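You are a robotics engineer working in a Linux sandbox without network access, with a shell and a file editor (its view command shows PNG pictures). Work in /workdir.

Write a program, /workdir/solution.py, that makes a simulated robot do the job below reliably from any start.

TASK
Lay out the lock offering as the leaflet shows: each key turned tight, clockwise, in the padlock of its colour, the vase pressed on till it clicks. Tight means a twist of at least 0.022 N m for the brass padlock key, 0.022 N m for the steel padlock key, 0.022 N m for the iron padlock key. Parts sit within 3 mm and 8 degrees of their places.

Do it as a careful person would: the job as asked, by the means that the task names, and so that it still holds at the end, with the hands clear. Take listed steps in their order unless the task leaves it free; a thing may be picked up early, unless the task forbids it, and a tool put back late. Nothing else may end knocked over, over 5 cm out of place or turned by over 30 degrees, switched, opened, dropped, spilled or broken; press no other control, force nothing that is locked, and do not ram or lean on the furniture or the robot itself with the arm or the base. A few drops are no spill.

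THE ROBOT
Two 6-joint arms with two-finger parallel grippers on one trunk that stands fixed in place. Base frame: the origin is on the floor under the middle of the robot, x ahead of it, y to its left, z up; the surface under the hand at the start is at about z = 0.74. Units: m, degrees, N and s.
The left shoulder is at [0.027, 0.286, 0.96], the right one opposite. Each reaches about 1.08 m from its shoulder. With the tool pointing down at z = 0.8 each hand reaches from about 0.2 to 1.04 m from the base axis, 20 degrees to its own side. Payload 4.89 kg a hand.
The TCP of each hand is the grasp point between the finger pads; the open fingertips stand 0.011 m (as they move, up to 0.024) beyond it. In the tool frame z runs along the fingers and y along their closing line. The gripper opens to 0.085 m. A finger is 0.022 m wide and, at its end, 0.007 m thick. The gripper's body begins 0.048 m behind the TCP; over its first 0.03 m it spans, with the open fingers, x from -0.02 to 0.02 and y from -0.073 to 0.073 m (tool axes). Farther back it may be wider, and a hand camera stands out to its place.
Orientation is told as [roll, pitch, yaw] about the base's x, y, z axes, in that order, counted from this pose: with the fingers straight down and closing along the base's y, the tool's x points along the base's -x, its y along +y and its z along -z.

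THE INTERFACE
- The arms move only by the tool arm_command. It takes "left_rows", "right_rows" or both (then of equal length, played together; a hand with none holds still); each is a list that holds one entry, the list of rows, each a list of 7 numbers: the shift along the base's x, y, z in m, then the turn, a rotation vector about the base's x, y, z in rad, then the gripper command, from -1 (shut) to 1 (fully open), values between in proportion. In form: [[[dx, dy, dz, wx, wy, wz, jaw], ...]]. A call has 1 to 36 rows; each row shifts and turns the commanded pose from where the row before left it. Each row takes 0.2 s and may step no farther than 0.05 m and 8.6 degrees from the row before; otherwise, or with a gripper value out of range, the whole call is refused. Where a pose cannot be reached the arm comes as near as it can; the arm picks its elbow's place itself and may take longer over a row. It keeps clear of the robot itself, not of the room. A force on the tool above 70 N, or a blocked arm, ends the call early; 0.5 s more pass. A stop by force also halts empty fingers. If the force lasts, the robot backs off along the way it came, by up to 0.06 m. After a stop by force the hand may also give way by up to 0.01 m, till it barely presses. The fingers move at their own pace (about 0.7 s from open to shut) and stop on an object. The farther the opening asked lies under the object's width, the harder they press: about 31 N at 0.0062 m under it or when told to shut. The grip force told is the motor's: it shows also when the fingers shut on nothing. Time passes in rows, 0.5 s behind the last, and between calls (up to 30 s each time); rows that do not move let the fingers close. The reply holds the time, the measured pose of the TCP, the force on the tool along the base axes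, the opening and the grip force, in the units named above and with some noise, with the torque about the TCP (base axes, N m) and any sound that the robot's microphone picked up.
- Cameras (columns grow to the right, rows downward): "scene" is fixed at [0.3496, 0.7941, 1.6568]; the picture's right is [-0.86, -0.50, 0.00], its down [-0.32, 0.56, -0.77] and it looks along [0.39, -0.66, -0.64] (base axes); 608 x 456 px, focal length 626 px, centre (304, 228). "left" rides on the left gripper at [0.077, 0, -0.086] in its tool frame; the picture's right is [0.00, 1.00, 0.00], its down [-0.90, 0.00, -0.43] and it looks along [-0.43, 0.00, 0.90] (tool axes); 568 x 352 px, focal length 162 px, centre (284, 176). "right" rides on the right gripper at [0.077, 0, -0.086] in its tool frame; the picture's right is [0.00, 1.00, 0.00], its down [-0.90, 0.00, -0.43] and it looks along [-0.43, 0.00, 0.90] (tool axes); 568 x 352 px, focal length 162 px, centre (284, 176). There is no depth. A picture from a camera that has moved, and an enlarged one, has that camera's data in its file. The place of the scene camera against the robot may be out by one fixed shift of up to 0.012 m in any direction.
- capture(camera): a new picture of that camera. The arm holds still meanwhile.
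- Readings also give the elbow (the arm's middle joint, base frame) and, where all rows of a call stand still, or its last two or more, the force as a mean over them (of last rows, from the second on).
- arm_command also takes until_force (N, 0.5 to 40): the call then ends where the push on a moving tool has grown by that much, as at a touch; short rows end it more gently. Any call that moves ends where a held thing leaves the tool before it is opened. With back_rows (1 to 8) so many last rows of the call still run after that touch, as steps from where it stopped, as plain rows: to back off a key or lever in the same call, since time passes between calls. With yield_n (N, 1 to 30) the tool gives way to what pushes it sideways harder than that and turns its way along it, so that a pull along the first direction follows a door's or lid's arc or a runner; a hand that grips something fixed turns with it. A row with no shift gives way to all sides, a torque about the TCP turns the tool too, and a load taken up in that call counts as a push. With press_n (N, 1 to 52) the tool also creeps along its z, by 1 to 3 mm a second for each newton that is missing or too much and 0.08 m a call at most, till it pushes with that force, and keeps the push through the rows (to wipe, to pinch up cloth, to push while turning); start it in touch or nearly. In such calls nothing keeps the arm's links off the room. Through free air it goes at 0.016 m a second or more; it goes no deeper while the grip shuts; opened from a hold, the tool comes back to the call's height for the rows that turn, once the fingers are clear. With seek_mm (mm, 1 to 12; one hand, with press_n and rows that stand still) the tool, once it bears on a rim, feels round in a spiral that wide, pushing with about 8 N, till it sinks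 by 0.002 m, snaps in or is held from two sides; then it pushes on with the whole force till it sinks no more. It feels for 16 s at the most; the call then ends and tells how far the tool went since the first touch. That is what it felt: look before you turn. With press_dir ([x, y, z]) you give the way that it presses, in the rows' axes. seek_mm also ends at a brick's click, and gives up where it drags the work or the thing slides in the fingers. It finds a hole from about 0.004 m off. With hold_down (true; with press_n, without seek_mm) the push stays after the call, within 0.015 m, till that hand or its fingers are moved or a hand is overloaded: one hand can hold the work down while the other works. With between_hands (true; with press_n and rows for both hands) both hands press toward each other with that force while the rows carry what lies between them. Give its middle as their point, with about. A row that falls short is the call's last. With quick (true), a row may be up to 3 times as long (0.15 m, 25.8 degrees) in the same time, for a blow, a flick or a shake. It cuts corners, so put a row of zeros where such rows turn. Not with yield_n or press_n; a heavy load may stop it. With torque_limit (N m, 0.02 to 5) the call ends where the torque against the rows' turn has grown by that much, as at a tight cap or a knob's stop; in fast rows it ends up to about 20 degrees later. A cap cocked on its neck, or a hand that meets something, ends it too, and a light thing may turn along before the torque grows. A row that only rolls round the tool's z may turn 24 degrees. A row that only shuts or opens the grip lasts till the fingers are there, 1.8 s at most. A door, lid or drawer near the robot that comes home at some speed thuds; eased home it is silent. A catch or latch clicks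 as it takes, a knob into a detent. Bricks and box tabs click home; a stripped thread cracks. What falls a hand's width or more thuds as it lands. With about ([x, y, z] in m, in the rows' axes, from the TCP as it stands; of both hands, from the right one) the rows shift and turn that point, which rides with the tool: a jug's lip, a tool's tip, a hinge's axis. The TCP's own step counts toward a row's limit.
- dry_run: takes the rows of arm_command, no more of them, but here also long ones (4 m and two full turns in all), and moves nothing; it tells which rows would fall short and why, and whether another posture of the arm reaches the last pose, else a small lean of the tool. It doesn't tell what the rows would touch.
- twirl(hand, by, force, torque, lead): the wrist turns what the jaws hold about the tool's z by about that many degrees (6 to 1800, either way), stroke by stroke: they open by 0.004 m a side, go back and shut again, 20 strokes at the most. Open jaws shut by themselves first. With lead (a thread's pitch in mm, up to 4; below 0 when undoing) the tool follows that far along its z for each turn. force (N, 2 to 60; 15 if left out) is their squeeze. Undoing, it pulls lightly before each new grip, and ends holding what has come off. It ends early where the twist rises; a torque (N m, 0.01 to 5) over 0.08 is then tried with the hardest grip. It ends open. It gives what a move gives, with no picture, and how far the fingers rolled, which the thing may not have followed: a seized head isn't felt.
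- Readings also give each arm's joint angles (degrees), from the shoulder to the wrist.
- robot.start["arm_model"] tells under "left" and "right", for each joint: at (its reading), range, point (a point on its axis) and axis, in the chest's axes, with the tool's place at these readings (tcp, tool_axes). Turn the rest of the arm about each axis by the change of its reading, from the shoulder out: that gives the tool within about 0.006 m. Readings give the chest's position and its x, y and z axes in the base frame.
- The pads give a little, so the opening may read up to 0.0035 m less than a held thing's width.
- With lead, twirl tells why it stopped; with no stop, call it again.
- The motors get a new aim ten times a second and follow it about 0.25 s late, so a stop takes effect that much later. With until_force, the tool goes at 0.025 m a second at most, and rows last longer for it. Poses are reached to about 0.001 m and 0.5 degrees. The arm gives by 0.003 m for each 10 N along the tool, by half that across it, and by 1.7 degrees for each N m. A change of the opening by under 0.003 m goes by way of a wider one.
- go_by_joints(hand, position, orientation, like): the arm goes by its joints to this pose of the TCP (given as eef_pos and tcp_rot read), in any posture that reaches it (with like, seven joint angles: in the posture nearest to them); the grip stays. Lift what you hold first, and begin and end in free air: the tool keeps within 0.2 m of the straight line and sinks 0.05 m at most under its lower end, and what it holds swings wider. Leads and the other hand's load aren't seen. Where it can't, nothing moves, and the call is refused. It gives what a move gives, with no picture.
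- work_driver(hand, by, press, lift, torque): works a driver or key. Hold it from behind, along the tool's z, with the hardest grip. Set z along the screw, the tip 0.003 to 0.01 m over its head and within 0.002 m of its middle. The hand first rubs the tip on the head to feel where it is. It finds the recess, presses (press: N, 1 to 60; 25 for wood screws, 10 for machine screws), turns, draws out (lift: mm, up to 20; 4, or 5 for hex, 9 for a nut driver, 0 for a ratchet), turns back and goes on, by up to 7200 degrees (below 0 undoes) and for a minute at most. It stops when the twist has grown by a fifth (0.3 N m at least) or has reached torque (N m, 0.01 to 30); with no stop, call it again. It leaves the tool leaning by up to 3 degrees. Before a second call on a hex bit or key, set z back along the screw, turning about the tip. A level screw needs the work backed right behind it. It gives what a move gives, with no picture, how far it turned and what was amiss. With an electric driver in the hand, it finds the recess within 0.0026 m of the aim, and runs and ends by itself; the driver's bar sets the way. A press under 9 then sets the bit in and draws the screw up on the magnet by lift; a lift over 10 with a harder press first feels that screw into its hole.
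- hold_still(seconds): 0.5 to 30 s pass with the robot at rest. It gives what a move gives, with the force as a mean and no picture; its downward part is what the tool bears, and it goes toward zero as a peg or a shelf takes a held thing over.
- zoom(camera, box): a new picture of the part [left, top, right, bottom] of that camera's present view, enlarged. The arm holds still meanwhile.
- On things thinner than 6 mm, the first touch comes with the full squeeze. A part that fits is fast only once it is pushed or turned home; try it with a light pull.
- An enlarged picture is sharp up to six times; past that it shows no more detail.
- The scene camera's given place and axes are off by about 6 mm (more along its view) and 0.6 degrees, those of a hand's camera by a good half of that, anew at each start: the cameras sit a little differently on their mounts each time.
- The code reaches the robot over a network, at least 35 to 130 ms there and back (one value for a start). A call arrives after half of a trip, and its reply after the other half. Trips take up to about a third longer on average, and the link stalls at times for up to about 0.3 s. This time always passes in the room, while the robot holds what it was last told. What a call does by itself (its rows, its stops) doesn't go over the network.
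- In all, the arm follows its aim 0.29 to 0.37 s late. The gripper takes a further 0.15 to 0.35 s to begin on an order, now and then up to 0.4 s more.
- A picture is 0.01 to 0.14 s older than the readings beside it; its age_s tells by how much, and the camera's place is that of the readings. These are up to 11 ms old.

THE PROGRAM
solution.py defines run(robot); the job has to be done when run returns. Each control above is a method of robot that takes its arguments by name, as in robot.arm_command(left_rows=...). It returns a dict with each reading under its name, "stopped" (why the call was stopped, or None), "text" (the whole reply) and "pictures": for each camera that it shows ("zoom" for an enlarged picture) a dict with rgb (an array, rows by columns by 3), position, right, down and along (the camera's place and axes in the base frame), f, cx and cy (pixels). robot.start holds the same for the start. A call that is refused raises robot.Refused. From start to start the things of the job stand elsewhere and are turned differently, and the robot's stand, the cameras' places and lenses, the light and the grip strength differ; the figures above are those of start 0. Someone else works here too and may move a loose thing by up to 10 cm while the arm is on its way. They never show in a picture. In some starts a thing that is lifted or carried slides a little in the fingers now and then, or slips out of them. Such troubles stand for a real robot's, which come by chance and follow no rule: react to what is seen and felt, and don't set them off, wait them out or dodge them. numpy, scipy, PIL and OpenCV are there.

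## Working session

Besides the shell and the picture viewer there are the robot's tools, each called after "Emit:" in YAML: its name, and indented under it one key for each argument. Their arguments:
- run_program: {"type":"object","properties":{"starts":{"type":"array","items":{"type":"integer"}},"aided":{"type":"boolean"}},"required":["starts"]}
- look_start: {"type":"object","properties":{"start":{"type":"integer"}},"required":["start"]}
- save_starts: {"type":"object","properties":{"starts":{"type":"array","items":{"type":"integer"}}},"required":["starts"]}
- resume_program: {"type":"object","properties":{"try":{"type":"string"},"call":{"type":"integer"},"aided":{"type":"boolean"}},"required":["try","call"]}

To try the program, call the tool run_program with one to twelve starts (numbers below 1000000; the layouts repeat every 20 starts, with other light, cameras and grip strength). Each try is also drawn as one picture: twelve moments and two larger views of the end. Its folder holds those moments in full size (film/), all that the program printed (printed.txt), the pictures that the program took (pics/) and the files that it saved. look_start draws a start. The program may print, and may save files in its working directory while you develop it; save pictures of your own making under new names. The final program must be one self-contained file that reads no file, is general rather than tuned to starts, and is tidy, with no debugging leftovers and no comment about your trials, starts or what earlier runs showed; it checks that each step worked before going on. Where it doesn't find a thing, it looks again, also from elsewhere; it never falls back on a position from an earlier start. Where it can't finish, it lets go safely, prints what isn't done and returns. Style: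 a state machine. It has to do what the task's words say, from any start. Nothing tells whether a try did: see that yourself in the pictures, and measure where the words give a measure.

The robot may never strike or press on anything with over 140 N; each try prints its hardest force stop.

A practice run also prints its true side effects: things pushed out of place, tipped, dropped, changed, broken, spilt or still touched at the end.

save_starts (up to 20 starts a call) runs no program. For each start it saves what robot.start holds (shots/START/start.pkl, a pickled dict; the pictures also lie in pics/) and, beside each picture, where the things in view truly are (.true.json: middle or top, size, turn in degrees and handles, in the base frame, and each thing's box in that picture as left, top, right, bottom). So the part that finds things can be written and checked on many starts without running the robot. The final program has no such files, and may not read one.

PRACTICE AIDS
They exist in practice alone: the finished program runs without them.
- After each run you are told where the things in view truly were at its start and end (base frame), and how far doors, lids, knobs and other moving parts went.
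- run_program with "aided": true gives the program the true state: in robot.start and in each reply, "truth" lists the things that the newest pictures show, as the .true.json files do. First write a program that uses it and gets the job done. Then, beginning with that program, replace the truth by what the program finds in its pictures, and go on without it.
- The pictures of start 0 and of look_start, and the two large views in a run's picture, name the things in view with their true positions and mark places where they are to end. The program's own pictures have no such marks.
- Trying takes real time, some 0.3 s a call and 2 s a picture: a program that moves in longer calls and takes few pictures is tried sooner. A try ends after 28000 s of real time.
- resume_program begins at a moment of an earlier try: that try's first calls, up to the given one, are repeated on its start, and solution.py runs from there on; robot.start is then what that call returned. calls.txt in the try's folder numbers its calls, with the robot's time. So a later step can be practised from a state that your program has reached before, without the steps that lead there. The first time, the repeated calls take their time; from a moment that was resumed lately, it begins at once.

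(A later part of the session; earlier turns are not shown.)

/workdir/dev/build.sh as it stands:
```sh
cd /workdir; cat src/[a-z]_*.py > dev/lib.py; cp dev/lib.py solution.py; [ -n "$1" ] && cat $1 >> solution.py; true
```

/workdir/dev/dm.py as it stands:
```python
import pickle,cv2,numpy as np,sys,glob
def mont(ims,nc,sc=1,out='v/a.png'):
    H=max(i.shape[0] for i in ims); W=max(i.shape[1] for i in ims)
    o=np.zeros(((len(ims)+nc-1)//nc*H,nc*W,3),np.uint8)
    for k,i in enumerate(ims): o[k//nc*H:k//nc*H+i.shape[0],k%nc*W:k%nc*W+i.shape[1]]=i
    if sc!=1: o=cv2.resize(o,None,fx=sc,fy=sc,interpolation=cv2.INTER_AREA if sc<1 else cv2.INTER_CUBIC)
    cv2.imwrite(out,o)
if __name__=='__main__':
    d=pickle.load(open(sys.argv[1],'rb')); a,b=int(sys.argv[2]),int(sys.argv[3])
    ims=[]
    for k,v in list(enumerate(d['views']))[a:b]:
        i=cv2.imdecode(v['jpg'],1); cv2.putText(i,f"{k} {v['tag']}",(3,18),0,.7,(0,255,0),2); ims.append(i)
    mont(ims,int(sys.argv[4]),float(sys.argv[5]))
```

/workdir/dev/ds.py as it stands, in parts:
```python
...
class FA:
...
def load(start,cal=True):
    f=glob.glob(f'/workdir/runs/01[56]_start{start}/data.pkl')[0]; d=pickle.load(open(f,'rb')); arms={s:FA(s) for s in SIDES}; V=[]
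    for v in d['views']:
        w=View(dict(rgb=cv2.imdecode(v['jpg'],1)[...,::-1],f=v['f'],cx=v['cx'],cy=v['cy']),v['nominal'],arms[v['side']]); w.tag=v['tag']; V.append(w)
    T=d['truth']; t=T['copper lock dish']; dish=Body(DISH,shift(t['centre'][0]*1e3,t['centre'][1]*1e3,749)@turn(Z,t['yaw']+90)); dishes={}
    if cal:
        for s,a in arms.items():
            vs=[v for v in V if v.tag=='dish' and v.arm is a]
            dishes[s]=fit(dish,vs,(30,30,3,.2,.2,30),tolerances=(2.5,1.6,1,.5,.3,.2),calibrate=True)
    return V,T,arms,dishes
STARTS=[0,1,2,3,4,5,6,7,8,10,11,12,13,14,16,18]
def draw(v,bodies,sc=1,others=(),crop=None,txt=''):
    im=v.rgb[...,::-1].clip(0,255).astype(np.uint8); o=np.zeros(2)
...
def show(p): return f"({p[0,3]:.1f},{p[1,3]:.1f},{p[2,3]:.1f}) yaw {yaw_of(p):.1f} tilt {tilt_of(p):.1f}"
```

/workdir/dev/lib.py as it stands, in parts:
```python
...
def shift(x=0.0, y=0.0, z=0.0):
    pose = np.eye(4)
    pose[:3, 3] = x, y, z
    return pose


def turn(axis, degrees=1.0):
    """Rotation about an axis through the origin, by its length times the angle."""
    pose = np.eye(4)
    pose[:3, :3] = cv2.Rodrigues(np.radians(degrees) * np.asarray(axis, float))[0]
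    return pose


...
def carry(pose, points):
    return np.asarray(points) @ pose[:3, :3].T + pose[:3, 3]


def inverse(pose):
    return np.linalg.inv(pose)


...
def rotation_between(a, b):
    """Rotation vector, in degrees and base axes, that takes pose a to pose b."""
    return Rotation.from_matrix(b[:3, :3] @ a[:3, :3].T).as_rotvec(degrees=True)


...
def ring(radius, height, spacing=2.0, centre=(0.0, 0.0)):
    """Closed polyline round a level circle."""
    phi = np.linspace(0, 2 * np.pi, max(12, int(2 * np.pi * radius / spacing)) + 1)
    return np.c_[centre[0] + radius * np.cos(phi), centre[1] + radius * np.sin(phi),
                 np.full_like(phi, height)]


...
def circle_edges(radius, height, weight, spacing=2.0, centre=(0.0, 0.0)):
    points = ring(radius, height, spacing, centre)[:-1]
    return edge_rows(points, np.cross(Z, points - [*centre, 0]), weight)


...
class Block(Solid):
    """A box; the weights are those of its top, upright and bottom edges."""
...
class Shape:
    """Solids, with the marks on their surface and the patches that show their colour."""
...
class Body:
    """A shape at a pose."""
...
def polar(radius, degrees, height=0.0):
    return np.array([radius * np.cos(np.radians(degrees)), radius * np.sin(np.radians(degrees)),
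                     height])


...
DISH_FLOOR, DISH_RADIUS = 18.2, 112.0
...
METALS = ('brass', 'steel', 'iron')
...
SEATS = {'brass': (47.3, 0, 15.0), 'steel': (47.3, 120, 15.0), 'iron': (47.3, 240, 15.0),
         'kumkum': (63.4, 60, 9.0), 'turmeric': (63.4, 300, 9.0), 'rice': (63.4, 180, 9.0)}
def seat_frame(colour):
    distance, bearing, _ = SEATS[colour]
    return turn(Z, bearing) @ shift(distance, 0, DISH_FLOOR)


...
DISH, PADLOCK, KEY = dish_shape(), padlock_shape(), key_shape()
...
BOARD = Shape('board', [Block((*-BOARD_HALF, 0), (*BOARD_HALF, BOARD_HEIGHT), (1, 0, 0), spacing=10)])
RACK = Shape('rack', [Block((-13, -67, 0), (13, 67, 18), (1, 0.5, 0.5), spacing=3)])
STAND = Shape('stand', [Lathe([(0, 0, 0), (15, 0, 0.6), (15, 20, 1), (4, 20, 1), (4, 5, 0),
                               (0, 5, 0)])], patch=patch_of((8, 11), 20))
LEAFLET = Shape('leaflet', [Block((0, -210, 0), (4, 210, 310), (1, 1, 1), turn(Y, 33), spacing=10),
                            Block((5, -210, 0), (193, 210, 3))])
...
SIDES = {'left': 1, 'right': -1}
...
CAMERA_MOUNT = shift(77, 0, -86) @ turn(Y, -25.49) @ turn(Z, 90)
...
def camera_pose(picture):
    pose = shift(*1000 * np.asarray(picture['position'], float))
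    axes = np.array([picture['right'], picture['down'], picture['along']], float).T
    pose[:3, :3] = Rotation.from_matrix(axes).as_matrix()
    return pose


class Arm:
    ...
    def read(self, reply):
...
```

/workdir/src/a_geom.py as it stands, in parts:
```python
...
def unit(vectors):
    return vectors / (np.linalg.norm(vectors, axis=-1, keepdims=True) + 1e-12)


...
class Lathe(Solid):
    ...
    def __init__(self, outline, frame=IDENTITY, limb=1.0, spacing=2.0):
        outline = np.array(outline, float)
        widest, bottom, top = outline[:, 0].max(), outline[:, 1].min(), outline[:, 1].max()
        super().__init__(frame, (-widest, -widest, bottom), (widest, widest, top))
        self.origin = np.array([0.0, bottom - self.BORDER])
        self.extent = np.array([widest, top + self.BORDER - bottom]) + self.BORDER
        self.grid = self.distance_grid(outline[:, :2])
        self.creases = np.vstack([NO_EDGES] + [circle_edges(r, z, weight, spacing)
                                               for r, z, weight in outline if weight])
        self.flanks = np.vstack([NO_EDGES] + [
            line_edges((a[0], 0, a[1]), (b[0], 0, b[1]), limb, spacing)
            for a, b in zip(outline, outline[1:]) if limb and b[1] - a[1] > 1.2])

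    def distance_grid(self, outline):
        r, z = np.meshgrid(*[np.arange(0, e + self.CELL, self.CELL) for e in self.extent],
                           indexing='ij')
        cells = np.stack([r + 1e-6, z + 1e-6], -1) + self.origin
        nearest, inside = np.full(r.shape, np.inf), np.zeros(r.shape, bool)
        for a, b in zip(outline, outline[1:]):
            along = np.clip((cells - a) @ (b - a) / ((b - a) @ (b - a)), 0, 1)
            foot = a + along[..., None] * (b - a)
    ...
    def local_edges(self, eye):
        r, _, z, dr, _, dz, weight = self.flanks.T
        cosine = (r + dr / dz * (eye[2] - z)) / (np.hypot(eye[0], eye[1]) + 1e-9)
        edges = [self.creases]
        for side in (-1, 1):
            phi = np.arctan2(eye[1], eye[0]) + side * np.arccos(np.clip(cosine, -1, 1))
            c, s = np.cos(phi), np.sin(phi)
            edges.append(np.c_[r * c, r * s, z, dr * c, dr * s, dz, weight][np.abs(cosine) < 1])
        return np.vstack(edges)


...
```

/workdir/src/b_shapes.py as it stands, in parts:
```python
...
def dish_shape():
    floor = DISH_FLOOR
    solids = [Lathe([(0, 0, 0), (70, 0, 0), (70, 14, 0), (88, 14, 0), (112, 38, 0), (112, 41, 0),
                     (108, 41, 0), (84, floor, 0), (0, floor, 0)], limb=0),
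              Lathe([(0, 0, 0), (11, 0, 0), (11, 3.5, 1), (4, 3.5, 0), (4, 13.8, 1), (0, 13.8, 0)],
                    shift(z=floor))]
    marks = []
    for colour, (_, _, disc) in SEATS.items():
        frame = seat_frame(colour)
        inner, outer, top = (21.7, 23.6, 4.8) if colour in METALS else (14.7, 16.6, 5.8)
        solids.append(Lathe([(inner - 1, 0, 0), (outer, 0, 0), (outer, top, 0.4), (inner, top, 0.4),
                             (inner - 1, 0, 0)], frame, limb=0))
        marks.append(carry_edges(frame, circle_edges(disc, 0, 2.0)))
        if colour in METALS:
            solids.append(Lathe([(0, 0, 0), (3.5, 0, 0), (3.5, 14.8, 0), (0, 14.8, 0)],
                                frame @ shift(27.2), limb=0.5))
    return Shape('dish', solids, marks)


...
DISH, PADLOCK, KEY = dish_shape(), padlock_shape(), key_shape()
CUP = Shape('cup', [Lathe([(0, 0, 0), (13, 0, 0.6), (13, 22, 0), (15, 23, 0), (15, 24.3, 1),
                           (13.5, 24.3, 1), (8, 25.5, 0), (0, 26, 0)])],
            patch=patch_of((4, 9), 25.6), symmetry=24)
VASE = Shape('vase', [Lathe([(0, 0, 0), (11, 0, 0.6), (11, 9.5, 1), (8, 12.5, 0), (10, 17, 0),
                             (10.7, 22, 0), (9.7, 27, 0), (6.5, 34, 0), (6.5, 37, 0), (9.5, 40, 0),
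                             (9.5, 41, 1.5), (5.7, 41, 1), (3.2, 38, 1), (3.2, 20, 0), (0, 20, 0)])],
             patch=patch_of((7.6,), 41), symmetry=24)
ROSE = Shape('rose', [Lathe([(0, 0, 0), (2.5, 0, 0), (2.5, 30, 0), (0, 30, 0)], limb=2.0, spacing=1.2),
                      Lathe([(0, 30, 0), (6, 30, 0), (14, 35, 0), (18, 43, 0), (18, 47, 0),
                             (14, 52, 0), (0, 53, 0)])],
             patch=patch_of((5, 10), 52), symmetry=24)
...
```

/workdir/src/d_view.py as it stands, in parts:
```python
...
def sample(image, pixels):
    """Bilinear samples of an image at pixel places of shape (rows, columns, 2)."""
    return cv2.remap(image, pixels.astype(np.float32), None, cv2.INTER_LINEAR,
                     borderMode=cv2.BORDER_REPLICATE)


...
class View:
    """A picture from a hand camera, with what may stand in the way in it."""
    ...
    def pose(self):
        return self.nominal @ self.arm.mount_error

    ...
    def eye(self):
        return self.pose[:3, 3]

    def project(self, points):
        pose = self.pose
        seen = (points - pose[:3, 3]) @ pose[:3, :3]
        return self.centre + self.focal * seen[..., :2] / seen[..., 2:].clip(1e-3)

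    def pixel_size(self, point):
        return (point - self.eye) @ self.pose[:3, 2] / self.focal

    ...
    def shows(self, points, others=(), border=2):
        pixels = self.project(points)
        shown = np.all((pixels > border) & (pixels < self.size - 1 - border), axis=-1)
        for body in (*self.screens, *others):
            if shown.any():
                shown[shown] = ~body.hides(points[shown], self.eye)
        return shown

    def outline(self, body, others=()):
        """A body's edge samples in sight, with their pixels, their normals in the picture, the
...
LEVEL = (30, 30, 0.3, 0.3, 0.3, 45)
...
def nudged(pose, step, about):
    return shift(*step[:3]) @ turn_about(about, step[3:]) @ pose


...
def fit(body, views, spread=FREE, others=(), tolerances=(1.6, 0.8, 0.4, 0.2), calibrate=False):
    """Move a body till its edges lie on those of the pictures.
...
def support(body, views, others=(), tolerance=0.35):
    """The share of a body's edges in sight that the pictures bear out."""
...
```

```bash
cd /workdir; cat > dev/t2.py <<'E'
from ds import *
from scipy.optimize import least_squares
data=[]
for s in STARTS:
    V,T,arms,D=load(s)
    for k in D:
        obs=[]
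        for v in V:
            if v.arm.side!=k or v.tag not in('tile','dish'): continue
            if v.shows(carry(D[k].pose,ring(60,18))).mean()<.5: continue
            b=fit(D[k],[v],(30,30,30,.1,.1,30),tolerances=(3,2,1,.5,.3))
            for c,(R,a,r) in SEATS.items():
                sh=Shape('d',[Block((-1,-1,-3),(1,1,-2))],[circle_edges(r,0,1,1.)]); p=b.pose@seat_frame(c)
                if not v.shows(carry(p,ring(r+2,0)),[b]).all(): continue
                q=fit(Body(sh,p),[v],(3,3,.01,.01,.01,.01),tolerances=(.5,.3,.2))
                if support(q,[v])>.8: obs.append((v,c,v.project(q.pose[:3,3]),v.pixel_size(q.pose[:3,3])))
        data.append((D[k].pose,arms[k].mount_error,obs))
def res(x,P,M,obs,Rb,Rs):
    p=nudged(P,np.r_[x[:3],0,0,x[3]],P[:3,3]); m=M@nudged(np.eye(4),x[4:10],np.zeros(3)); o=[]
    for v,c,uv,ps in obs:
        R=Rb if c in METALS else Rs; q=carry(inverse(v.nominal@m)@p,polar(R,SEATS[c][1],DISH_FLOOR)); o+=list((v.centre+v.focal*q[:2]/q[2]-uv)*ps/(0.1 if v.tag=='dish' else .2))
    return np.r_[o,x[4:]/[5,5,10,.5,.5,.5]]
for Rb,Rs in ((47.3,63.4),(47.15,63.2),(47,63),(46.85,62.8),(47,63.2),(47.2,63)):
    R=[least_squares(res,np.zeros(10),args=(*d,Rb,Rs),loss='soft_l1') for d in data]
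    print(Rb,Rs,sum(r.cost for r in R),np.sqrt(np.mean(np.concatenate([r.fun[:-6] for r in R])**2)),'z',np.mean([r.x[2]+d[0][2,3] for r,d in zip(R,data)]).round(2),np.std([r.x[2]+d[0][2,3] for r,d in zip(R,data)]).round(2),'mz',np.mean([r.x[6]+d[1][2,3] for r,d in zip(R,data)]).round(2))
print(np.std([np.r_[r.x[4:7]+d[1][:3,3],r.x[7:]+rotation_between(np.eye(4),d[1])] for r,d in zip(R,data)],axis=0).round(2))
E
python dev/t2.py
```

```text
47.3 63.4 673.0495724598046 1.2024049466300204 z 748.84 0.59 mz -1.25
47.15 63.2 531.8480489798417 1.0380014514243776 z 748.86 0.6 mz -0.56
47 63 482.4094524087471 0.9821502209457857 z 748.89 0.6 mz 0.11
46.85 62.8 552.3107820443126 1.0519881877708581 z 748.91 0.6 mz 0.79
47 63.2 638.3313472480255 1.1680737442279778 z 748.83 0.57 mz -0.26
47.2 63 669.5348579470385 1.1871373549925641 z 748.89 0.62 mz -0.27
[1.66 2.05 4.41 0.19 0.22 0.23]
```

```bash
cd /workdir; sed -i 's/47\.3/47.0/g; s/63\.4/63.0/g; s/shift(27.2)/shift(27)/' src/b_shapes.py; sed -i 's/^MOUNT_SPREAD = .*/MOUNT_SPREAD = (2.5, 2.5, 6, 0.3, 0.3, 0.3)/' src/d_view.py; sh dev/build.sh
python - <<'E'
s=open('/workdir/dev/ds.py').read()
s=s.replace("calibrate=True)\n","calibrate=True)\n            vs+=[v for v in V if v.tag=='tile' and v.arm is a and v.shows(carry(dish.pose,ring(60,18))).mean()>.5]\n            dishes[s]=fit(dishes[s],vs,(30,30,1,.05,.05,30),tolerances=(2.5,1.6,1,.5,.3,.2),calibrate=True)\n")
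s+='''
def shape_of(n): return KEY if 'key' in n else PADLOCK if 'padlock' in n else CUP if 'cup' in n else VASE if 'vase' in n else ROSE if 'rose' in n else None
def true_body(t):
    sh=shape_of(t['name']); c=1e3*np.array(t['centre']); z=1e3*t['foot_top_z'][0]
    return Body(sh,shift(c[0],c[1],z)@turn(Z,t['yaw'])@shift(-10*(sh is PADLOCK)))
'''
open('/workdir/dev/ds.py','w').write(s)
E
cat > dev/t3.py <<'E'
from ds import *
ims=[]
for s in (1,):
    V,T,arms,D=load(s)
    for n in ('brass padlock','steel padlock','kumkum cup','brass bud vase','pink rose','brass padlock key'):
        vs=[v for v in V if v.tag==n]; b=fit(true_body(T[n]),vs,LEVEL); print(n,show(b.pose),T[n]['centre'],T[n]['yaw'],support(b,vs))
        ims+=[draw(v,[b],2 if 'padlock'==n[-7:] else 2,crop=None)[70:634,286:850] for v in vs]
mont(ims,4,.85)
E
python dev/t3.py
```

```text
brass padlock (792.4,214.0,749.1) yaw -129.5 tilt 0.1 [0.787, 0.206, 0.758] -129.0 0.6959544018481444
steel padlock (663.5,211.0,748.9) yaw 67.0 tilt 0.1 [0.668, 0.22, 0.758] 67.0 0.7363537479058564
kumkum cup (652.1,-221.9,748.3) yaw -99.1 tilt 0.1 [0.652, -0.222, 0.763] -99.0 0.8741962610918661
brass bud vase (567.6,119.9,749.5) yaw 81.1 tilt 0.1 [0.568, 0.12, 0.769] 80.0 0.8963552671541454
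pink rose (637.0,-335.0,740.0) yaw -168.0 tilt 0.0 [0.637, -0.335, 0.766] -168.0 0.0
brass padlock key (777.7,-229.8,751.9) yaw -90.2 tilt 0.3 [0.777, -0.23, 0.775] -90.0 0.583757564780363
```

View /workdir/v/a.png

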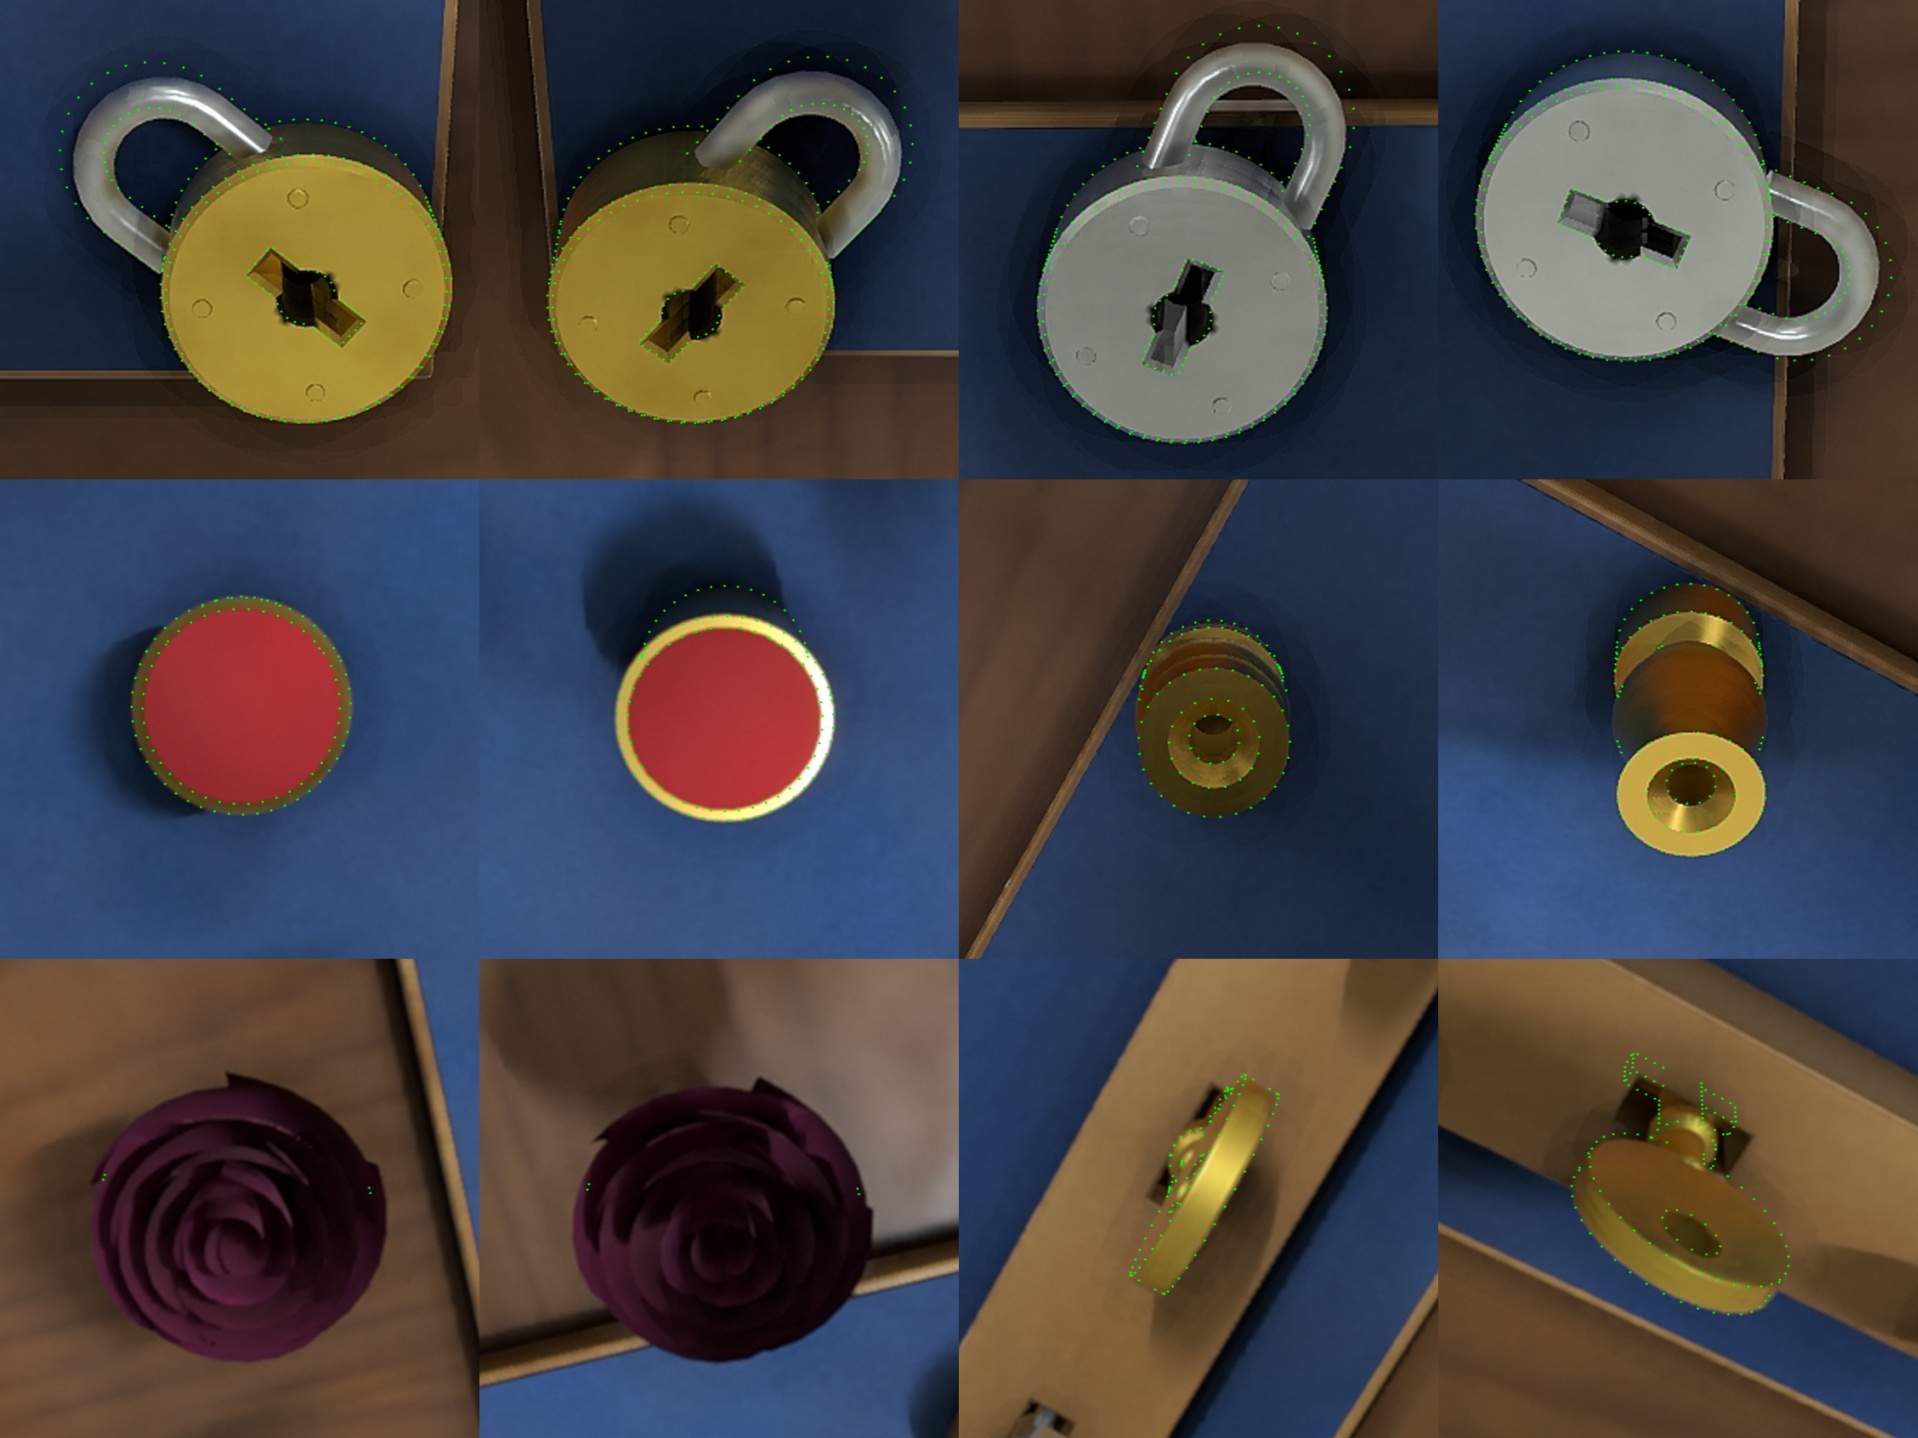

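```bash
cd /workdir; python - <<'E'
s=open('src/a_geom.py').read()
s=s.replace('''            for a, b in zip(outline, outline[1:]) if limb and b[1] - a[1] > 1.2])
''','''            for a, b in zip(outline, outline[1:]) if limb and b[1] - a[1] > 1.2])
        bends = [np.zeros((0, 11))]
        for a, b, c in zip(outline, outline[1:], outline[2:]):
            before, after = (b - a)[:2], (c - b)[:2]
            if limb and not b[2] and before[0] * after[1] > before[1] * after[0]:
                edges = circle_edges(b[0], b[1], limb, spacing)
                bends.append(np.c_[edges, np.tile([*before, *after], (len(edges), 1))])
        self.bends = np.vstack(bends)
''')
s=s.replace('''        r, _, z, dr, _, dz, weight = self.flanks.T
''','''        sight = eye - self.bends[:, :3]
        outward = sight[:, 0] * self.bends[:, 4] - sight[:, 1] * self.bends[:, 3]
        facing = self.bends[:, [8, 10]] * outward[:, None] - self.bends[:, [7, 9]] * sight[:, 2:]
        edges = [self.creases, self.bends[facing.prod(axis=1) < 0, :7]]
        r, _, z, dr, _, dz, weight = self.flanks.T
''').replace('''        edges = [self.creases]
        for side''','''        for side''')
open('src/a_geom.py','w').write(s)
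E
sh dev/build.sh; cat >> dev/ds.py <<'E'
def rect(v,pose,xr,zr,k=12,normal=None):
    """picture on the plane through pose's z axis facing the eye"""
    z=pose[:3,2]; n=v.eye-pose[:3,3] if normal is None else normal; x=unit(np.cross(z,n))
    a=np.arange(xr[0],xr[1],1/k); b=np.arange(zr[1],zr[0],-1/k)
    P=pose[:3,3]+a[None,:,None]*x+b[:,None,None]*z
    im=sample(v.rgb,v.project(P))[...,::-1]; im=(255*(im/255)**.7).astype(np.uint8).copy(); g=im.copy()
    for t in range(int(xr[0]),int(xr[1])):
        if t%5==0: cv2.line(g,(int((t-xr[0])*k),0),(int((t-xr[0])*k),9999),(0,255,0) if t else (0,0,255),1); cv2.putText(im,str(t),(int((t-xr[0])*k),12),0,.4,(255,255,255))
    for t in range(int(zr[0]),int(zr[1])):
        if t%5==0: cv2.line(g,(0,int((zr[1]-t)*k)),(9999,int((zr[1]-t)*k)),(0,255,0),1); cv2.putText(im,str(t),(0,int((zr[1]-t)*k)),0,.4,(255,255,255))
    return cv2.addWeighted(im,.7,g,.3,0)
def old_views(f):
    V=[]; arms={s:FA(s) for s in SIDES}
    for p in pickle.load(open(f,'rb')):
        a=arms[p['hand']]; a.width=1e3*p.get('w',.085); n=camera_pose(p); T=shift(*1e3*p['pose'][0]); T[:3,:3]=p['pose'][1]; n[:3,3]=(T@CAMERA_MOUNT)[:3,3]
        v=View(p,n,a); v.tag=p['tag']; V.append(v)
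    return V,arms
E
cat > dev/t3.py <<'E'
from ds import *
ims=[]
for s,n in ((18,'brass bud vase'),(4,'kumkum cup'),(4,'turmeric cup')):
    V,T,arms,D=load(s); t=T[n]; vs=[v for v in V if v.tag==n]; sh=shape_of(n); best=[]
    for y in range(0,360,15):
        b=Body(sh,shift(*1e3*np.array(t['centre']))@turn(Z,y)@turn(Y,t['tilt'])@shift(*-sh.middle)); b=fit(b,vs); best.append((support(b,vs),b))
    sup,b=max(best,key=lambda x:x[0]); print(n,sup,show(b.pose),b.middle,t)
    ims+=[rect(v,b.pose,(-20,20),(-3,50),11) for v in vs[:2 if 'vase' in n else 1]]
V,arms=old_views('runs/006_start9/views.pkl'); print([(v.tag,v.arm.side) for v in V])
d=fit(Body(DISH,shift(635,15,749)),[v for v in V[:7]],(30,30,1,.05,.05,30),tolerances=(2.5,1.6,1,.5,.3,.2),calibrate=True); print(show(d.pose),support(d,V[:7]))
for v in V[24:26]: ims.append(rect(v,shift(453,-191,740),(-20,20),(-3,56),11))
b=fit(Body(KEY,shift(727,-180,752)@turn(Z,90)),V[11:14],LEVEL); print(show(b.pose))
ims.append(rect(V[12],b.pose,(-20,20),(-3,50),11))
V2,a2=old_views('runs/014_start9/views.pkl'); ims.append(cv2.resize(V2[0].rgb[:,150:420,::-1].astype(np.uint8),None,fx=1.6,fy=1.6)); print([v.tag for v in V2])
mont(ims,4,1)
E
python dev/t3.py
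```

```text
brass bud vase 0.7570554881628158 (837.9,-141.8,751.6) yaw -5.9 tilt 92.0 [ 858.32043711 -143.88421696  750.83170214] {'name': 'brass bud vase', 'centre': [0.858, -0.144, 0.751], 'size': [0.022, 0.022, 0.041], 'yaw': 76.0, 'tilt': 91, 'foot_top_z': [0.739, 0.763]}
kumkum cup 0.7483248533385667 (942.2,-192.6,751.7) yaw -1.8 tilt 83.5 [ 955.13929103 -193.20785221  753.19311016] {'name': 'kumkum cup', 'centre': [0.955, -0.194, 0.754], 'size': [0.03, 0.03, 0.027], 'yaw': 112.0, 'tilt': 85, 'foot_top_z': [0.735, 0.773]}
turmeric cup 0.689827969612047 (734.5,-220.1,752.3) yaw -90.9 tilt 84.1 [ 734.33144232 -233.07766164  753.64259487] {'name': 'turmeric cup', 'centre': [0.734, -0.234, 0.754], 'size': [0.03, 0.03, 0.027], 'yaw': -6.0, 'tilt': 85, 'foot_top_z': [0.732, 0.776]}
[('dish', 'right'), ('dish', 'right'), ('dish', 'right'), ('dish', 'right'), ('dish', 'right'), ('dish', 'right'), ('dish', 'right'), ('peg', 'right'), ('seat', 'right'), ('seat', 'right'), ('seat', 'right'), ('brass padlock key', 'right'), ('brass padlock key', 'right'), ('brass padlock key', 'right'), ('brass bud vase', 'right'), ('brass bud vase', 'right'), ('brass bud vase', 'right'), ('kumkum cup', 'right'), ('kumkum cup', 'right'), ('kumkum cup', 'right'), ('rice cup', 'right'), ('rice cup', 'right'), ('rice cup', 'right'), ('pink rose', 'right'), ('pink rose', 'right'), ('pink rose', 'right'), ('brass padlock', 'left'), ('brass padlock', 'left'), ('brass padlock', 'left')]
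(634.9,15.1,748.8) yaw 0.6 tilt 0.1 0.7220360307272433
(726.6,-179.6,752.1) yaw 90.6 tilt 0.2
['hand', '', 'hand', 'hand', 'hand', 'hand', 'hand', 'hand', 'hand', 'hand', 'hand', 'hand']
```

View /workdir/v/a.png

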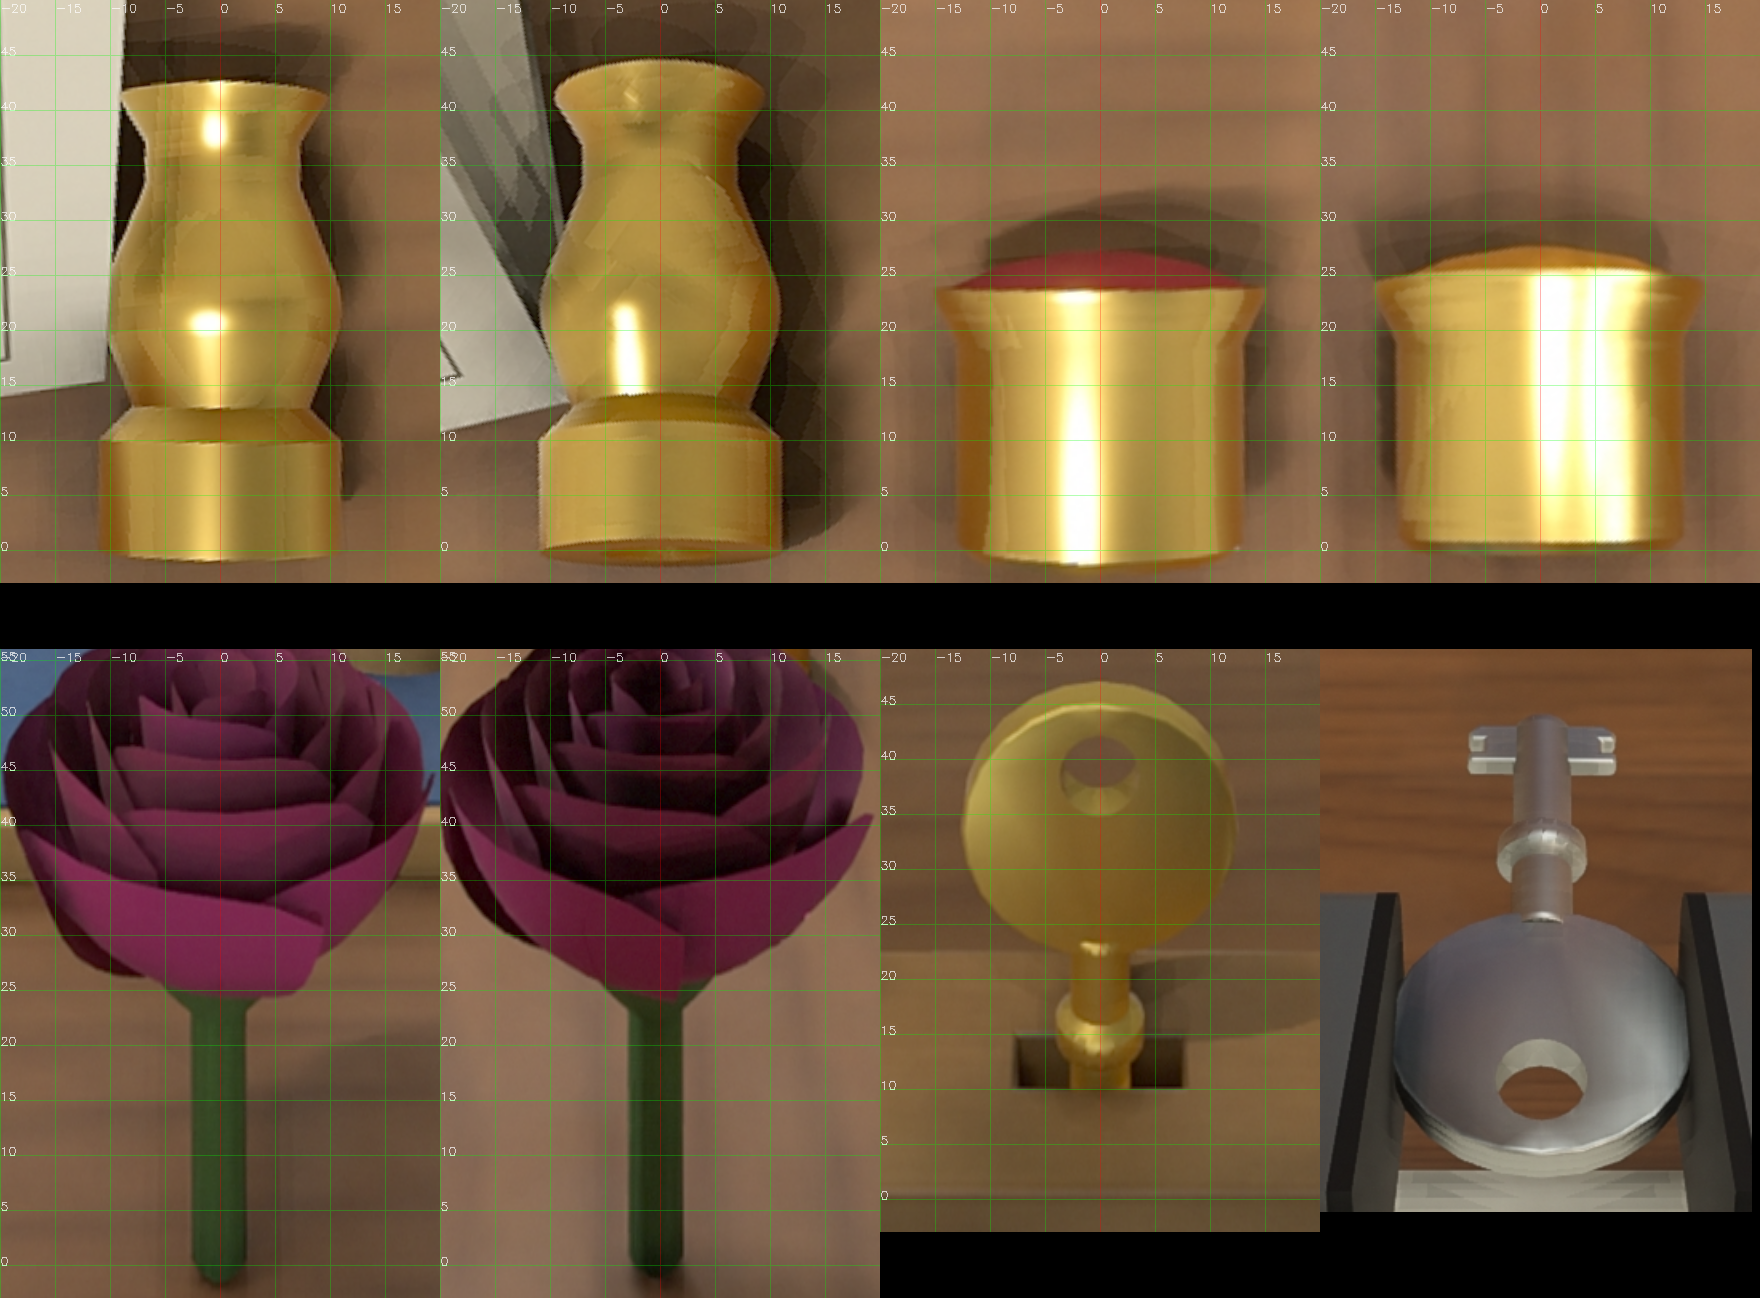

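```bash
cd /workdir; cat > dev/t3.py <<'E'
from ds import *
ims=[]
V,T,arms,D=load(10); t=T['lock offering leaflet']; c=1e3*np.array(t['centre'])
L=Body(LEAFLET,shift(c[0],c[1],740)@turn(Z,t['yaw']+90)@shift(-96.5)); B=Body(BOARD,shift(685,65,740)); R=Body(RACK,shift(777,-130,749)); S=Body(STAND,shift(600,-165,749))
for k in (10,15,19,17): ims.append(draw(V[k],[L,B,R],1.1))
for v in V:
    if v.tag=='rack': ims.append(draw(v,[R,B],1.1))
vs=[v for v in V if v.tag=='stand']; S=fit(S,vs,LEVEL,tolerances=(4,3,2,1,.5)); print(show(S.pose))
ims+=[draw(v,[S,B],1.1) for v in vs]
v=V[9]; ims.append(draw(v,[D['right'],B,R],1.1))
mont(ims,3,1)
E
python dev/t3.py
```

```text
(599.7,-167.4,748.9) yaw -0.1 tilt 0.0
```

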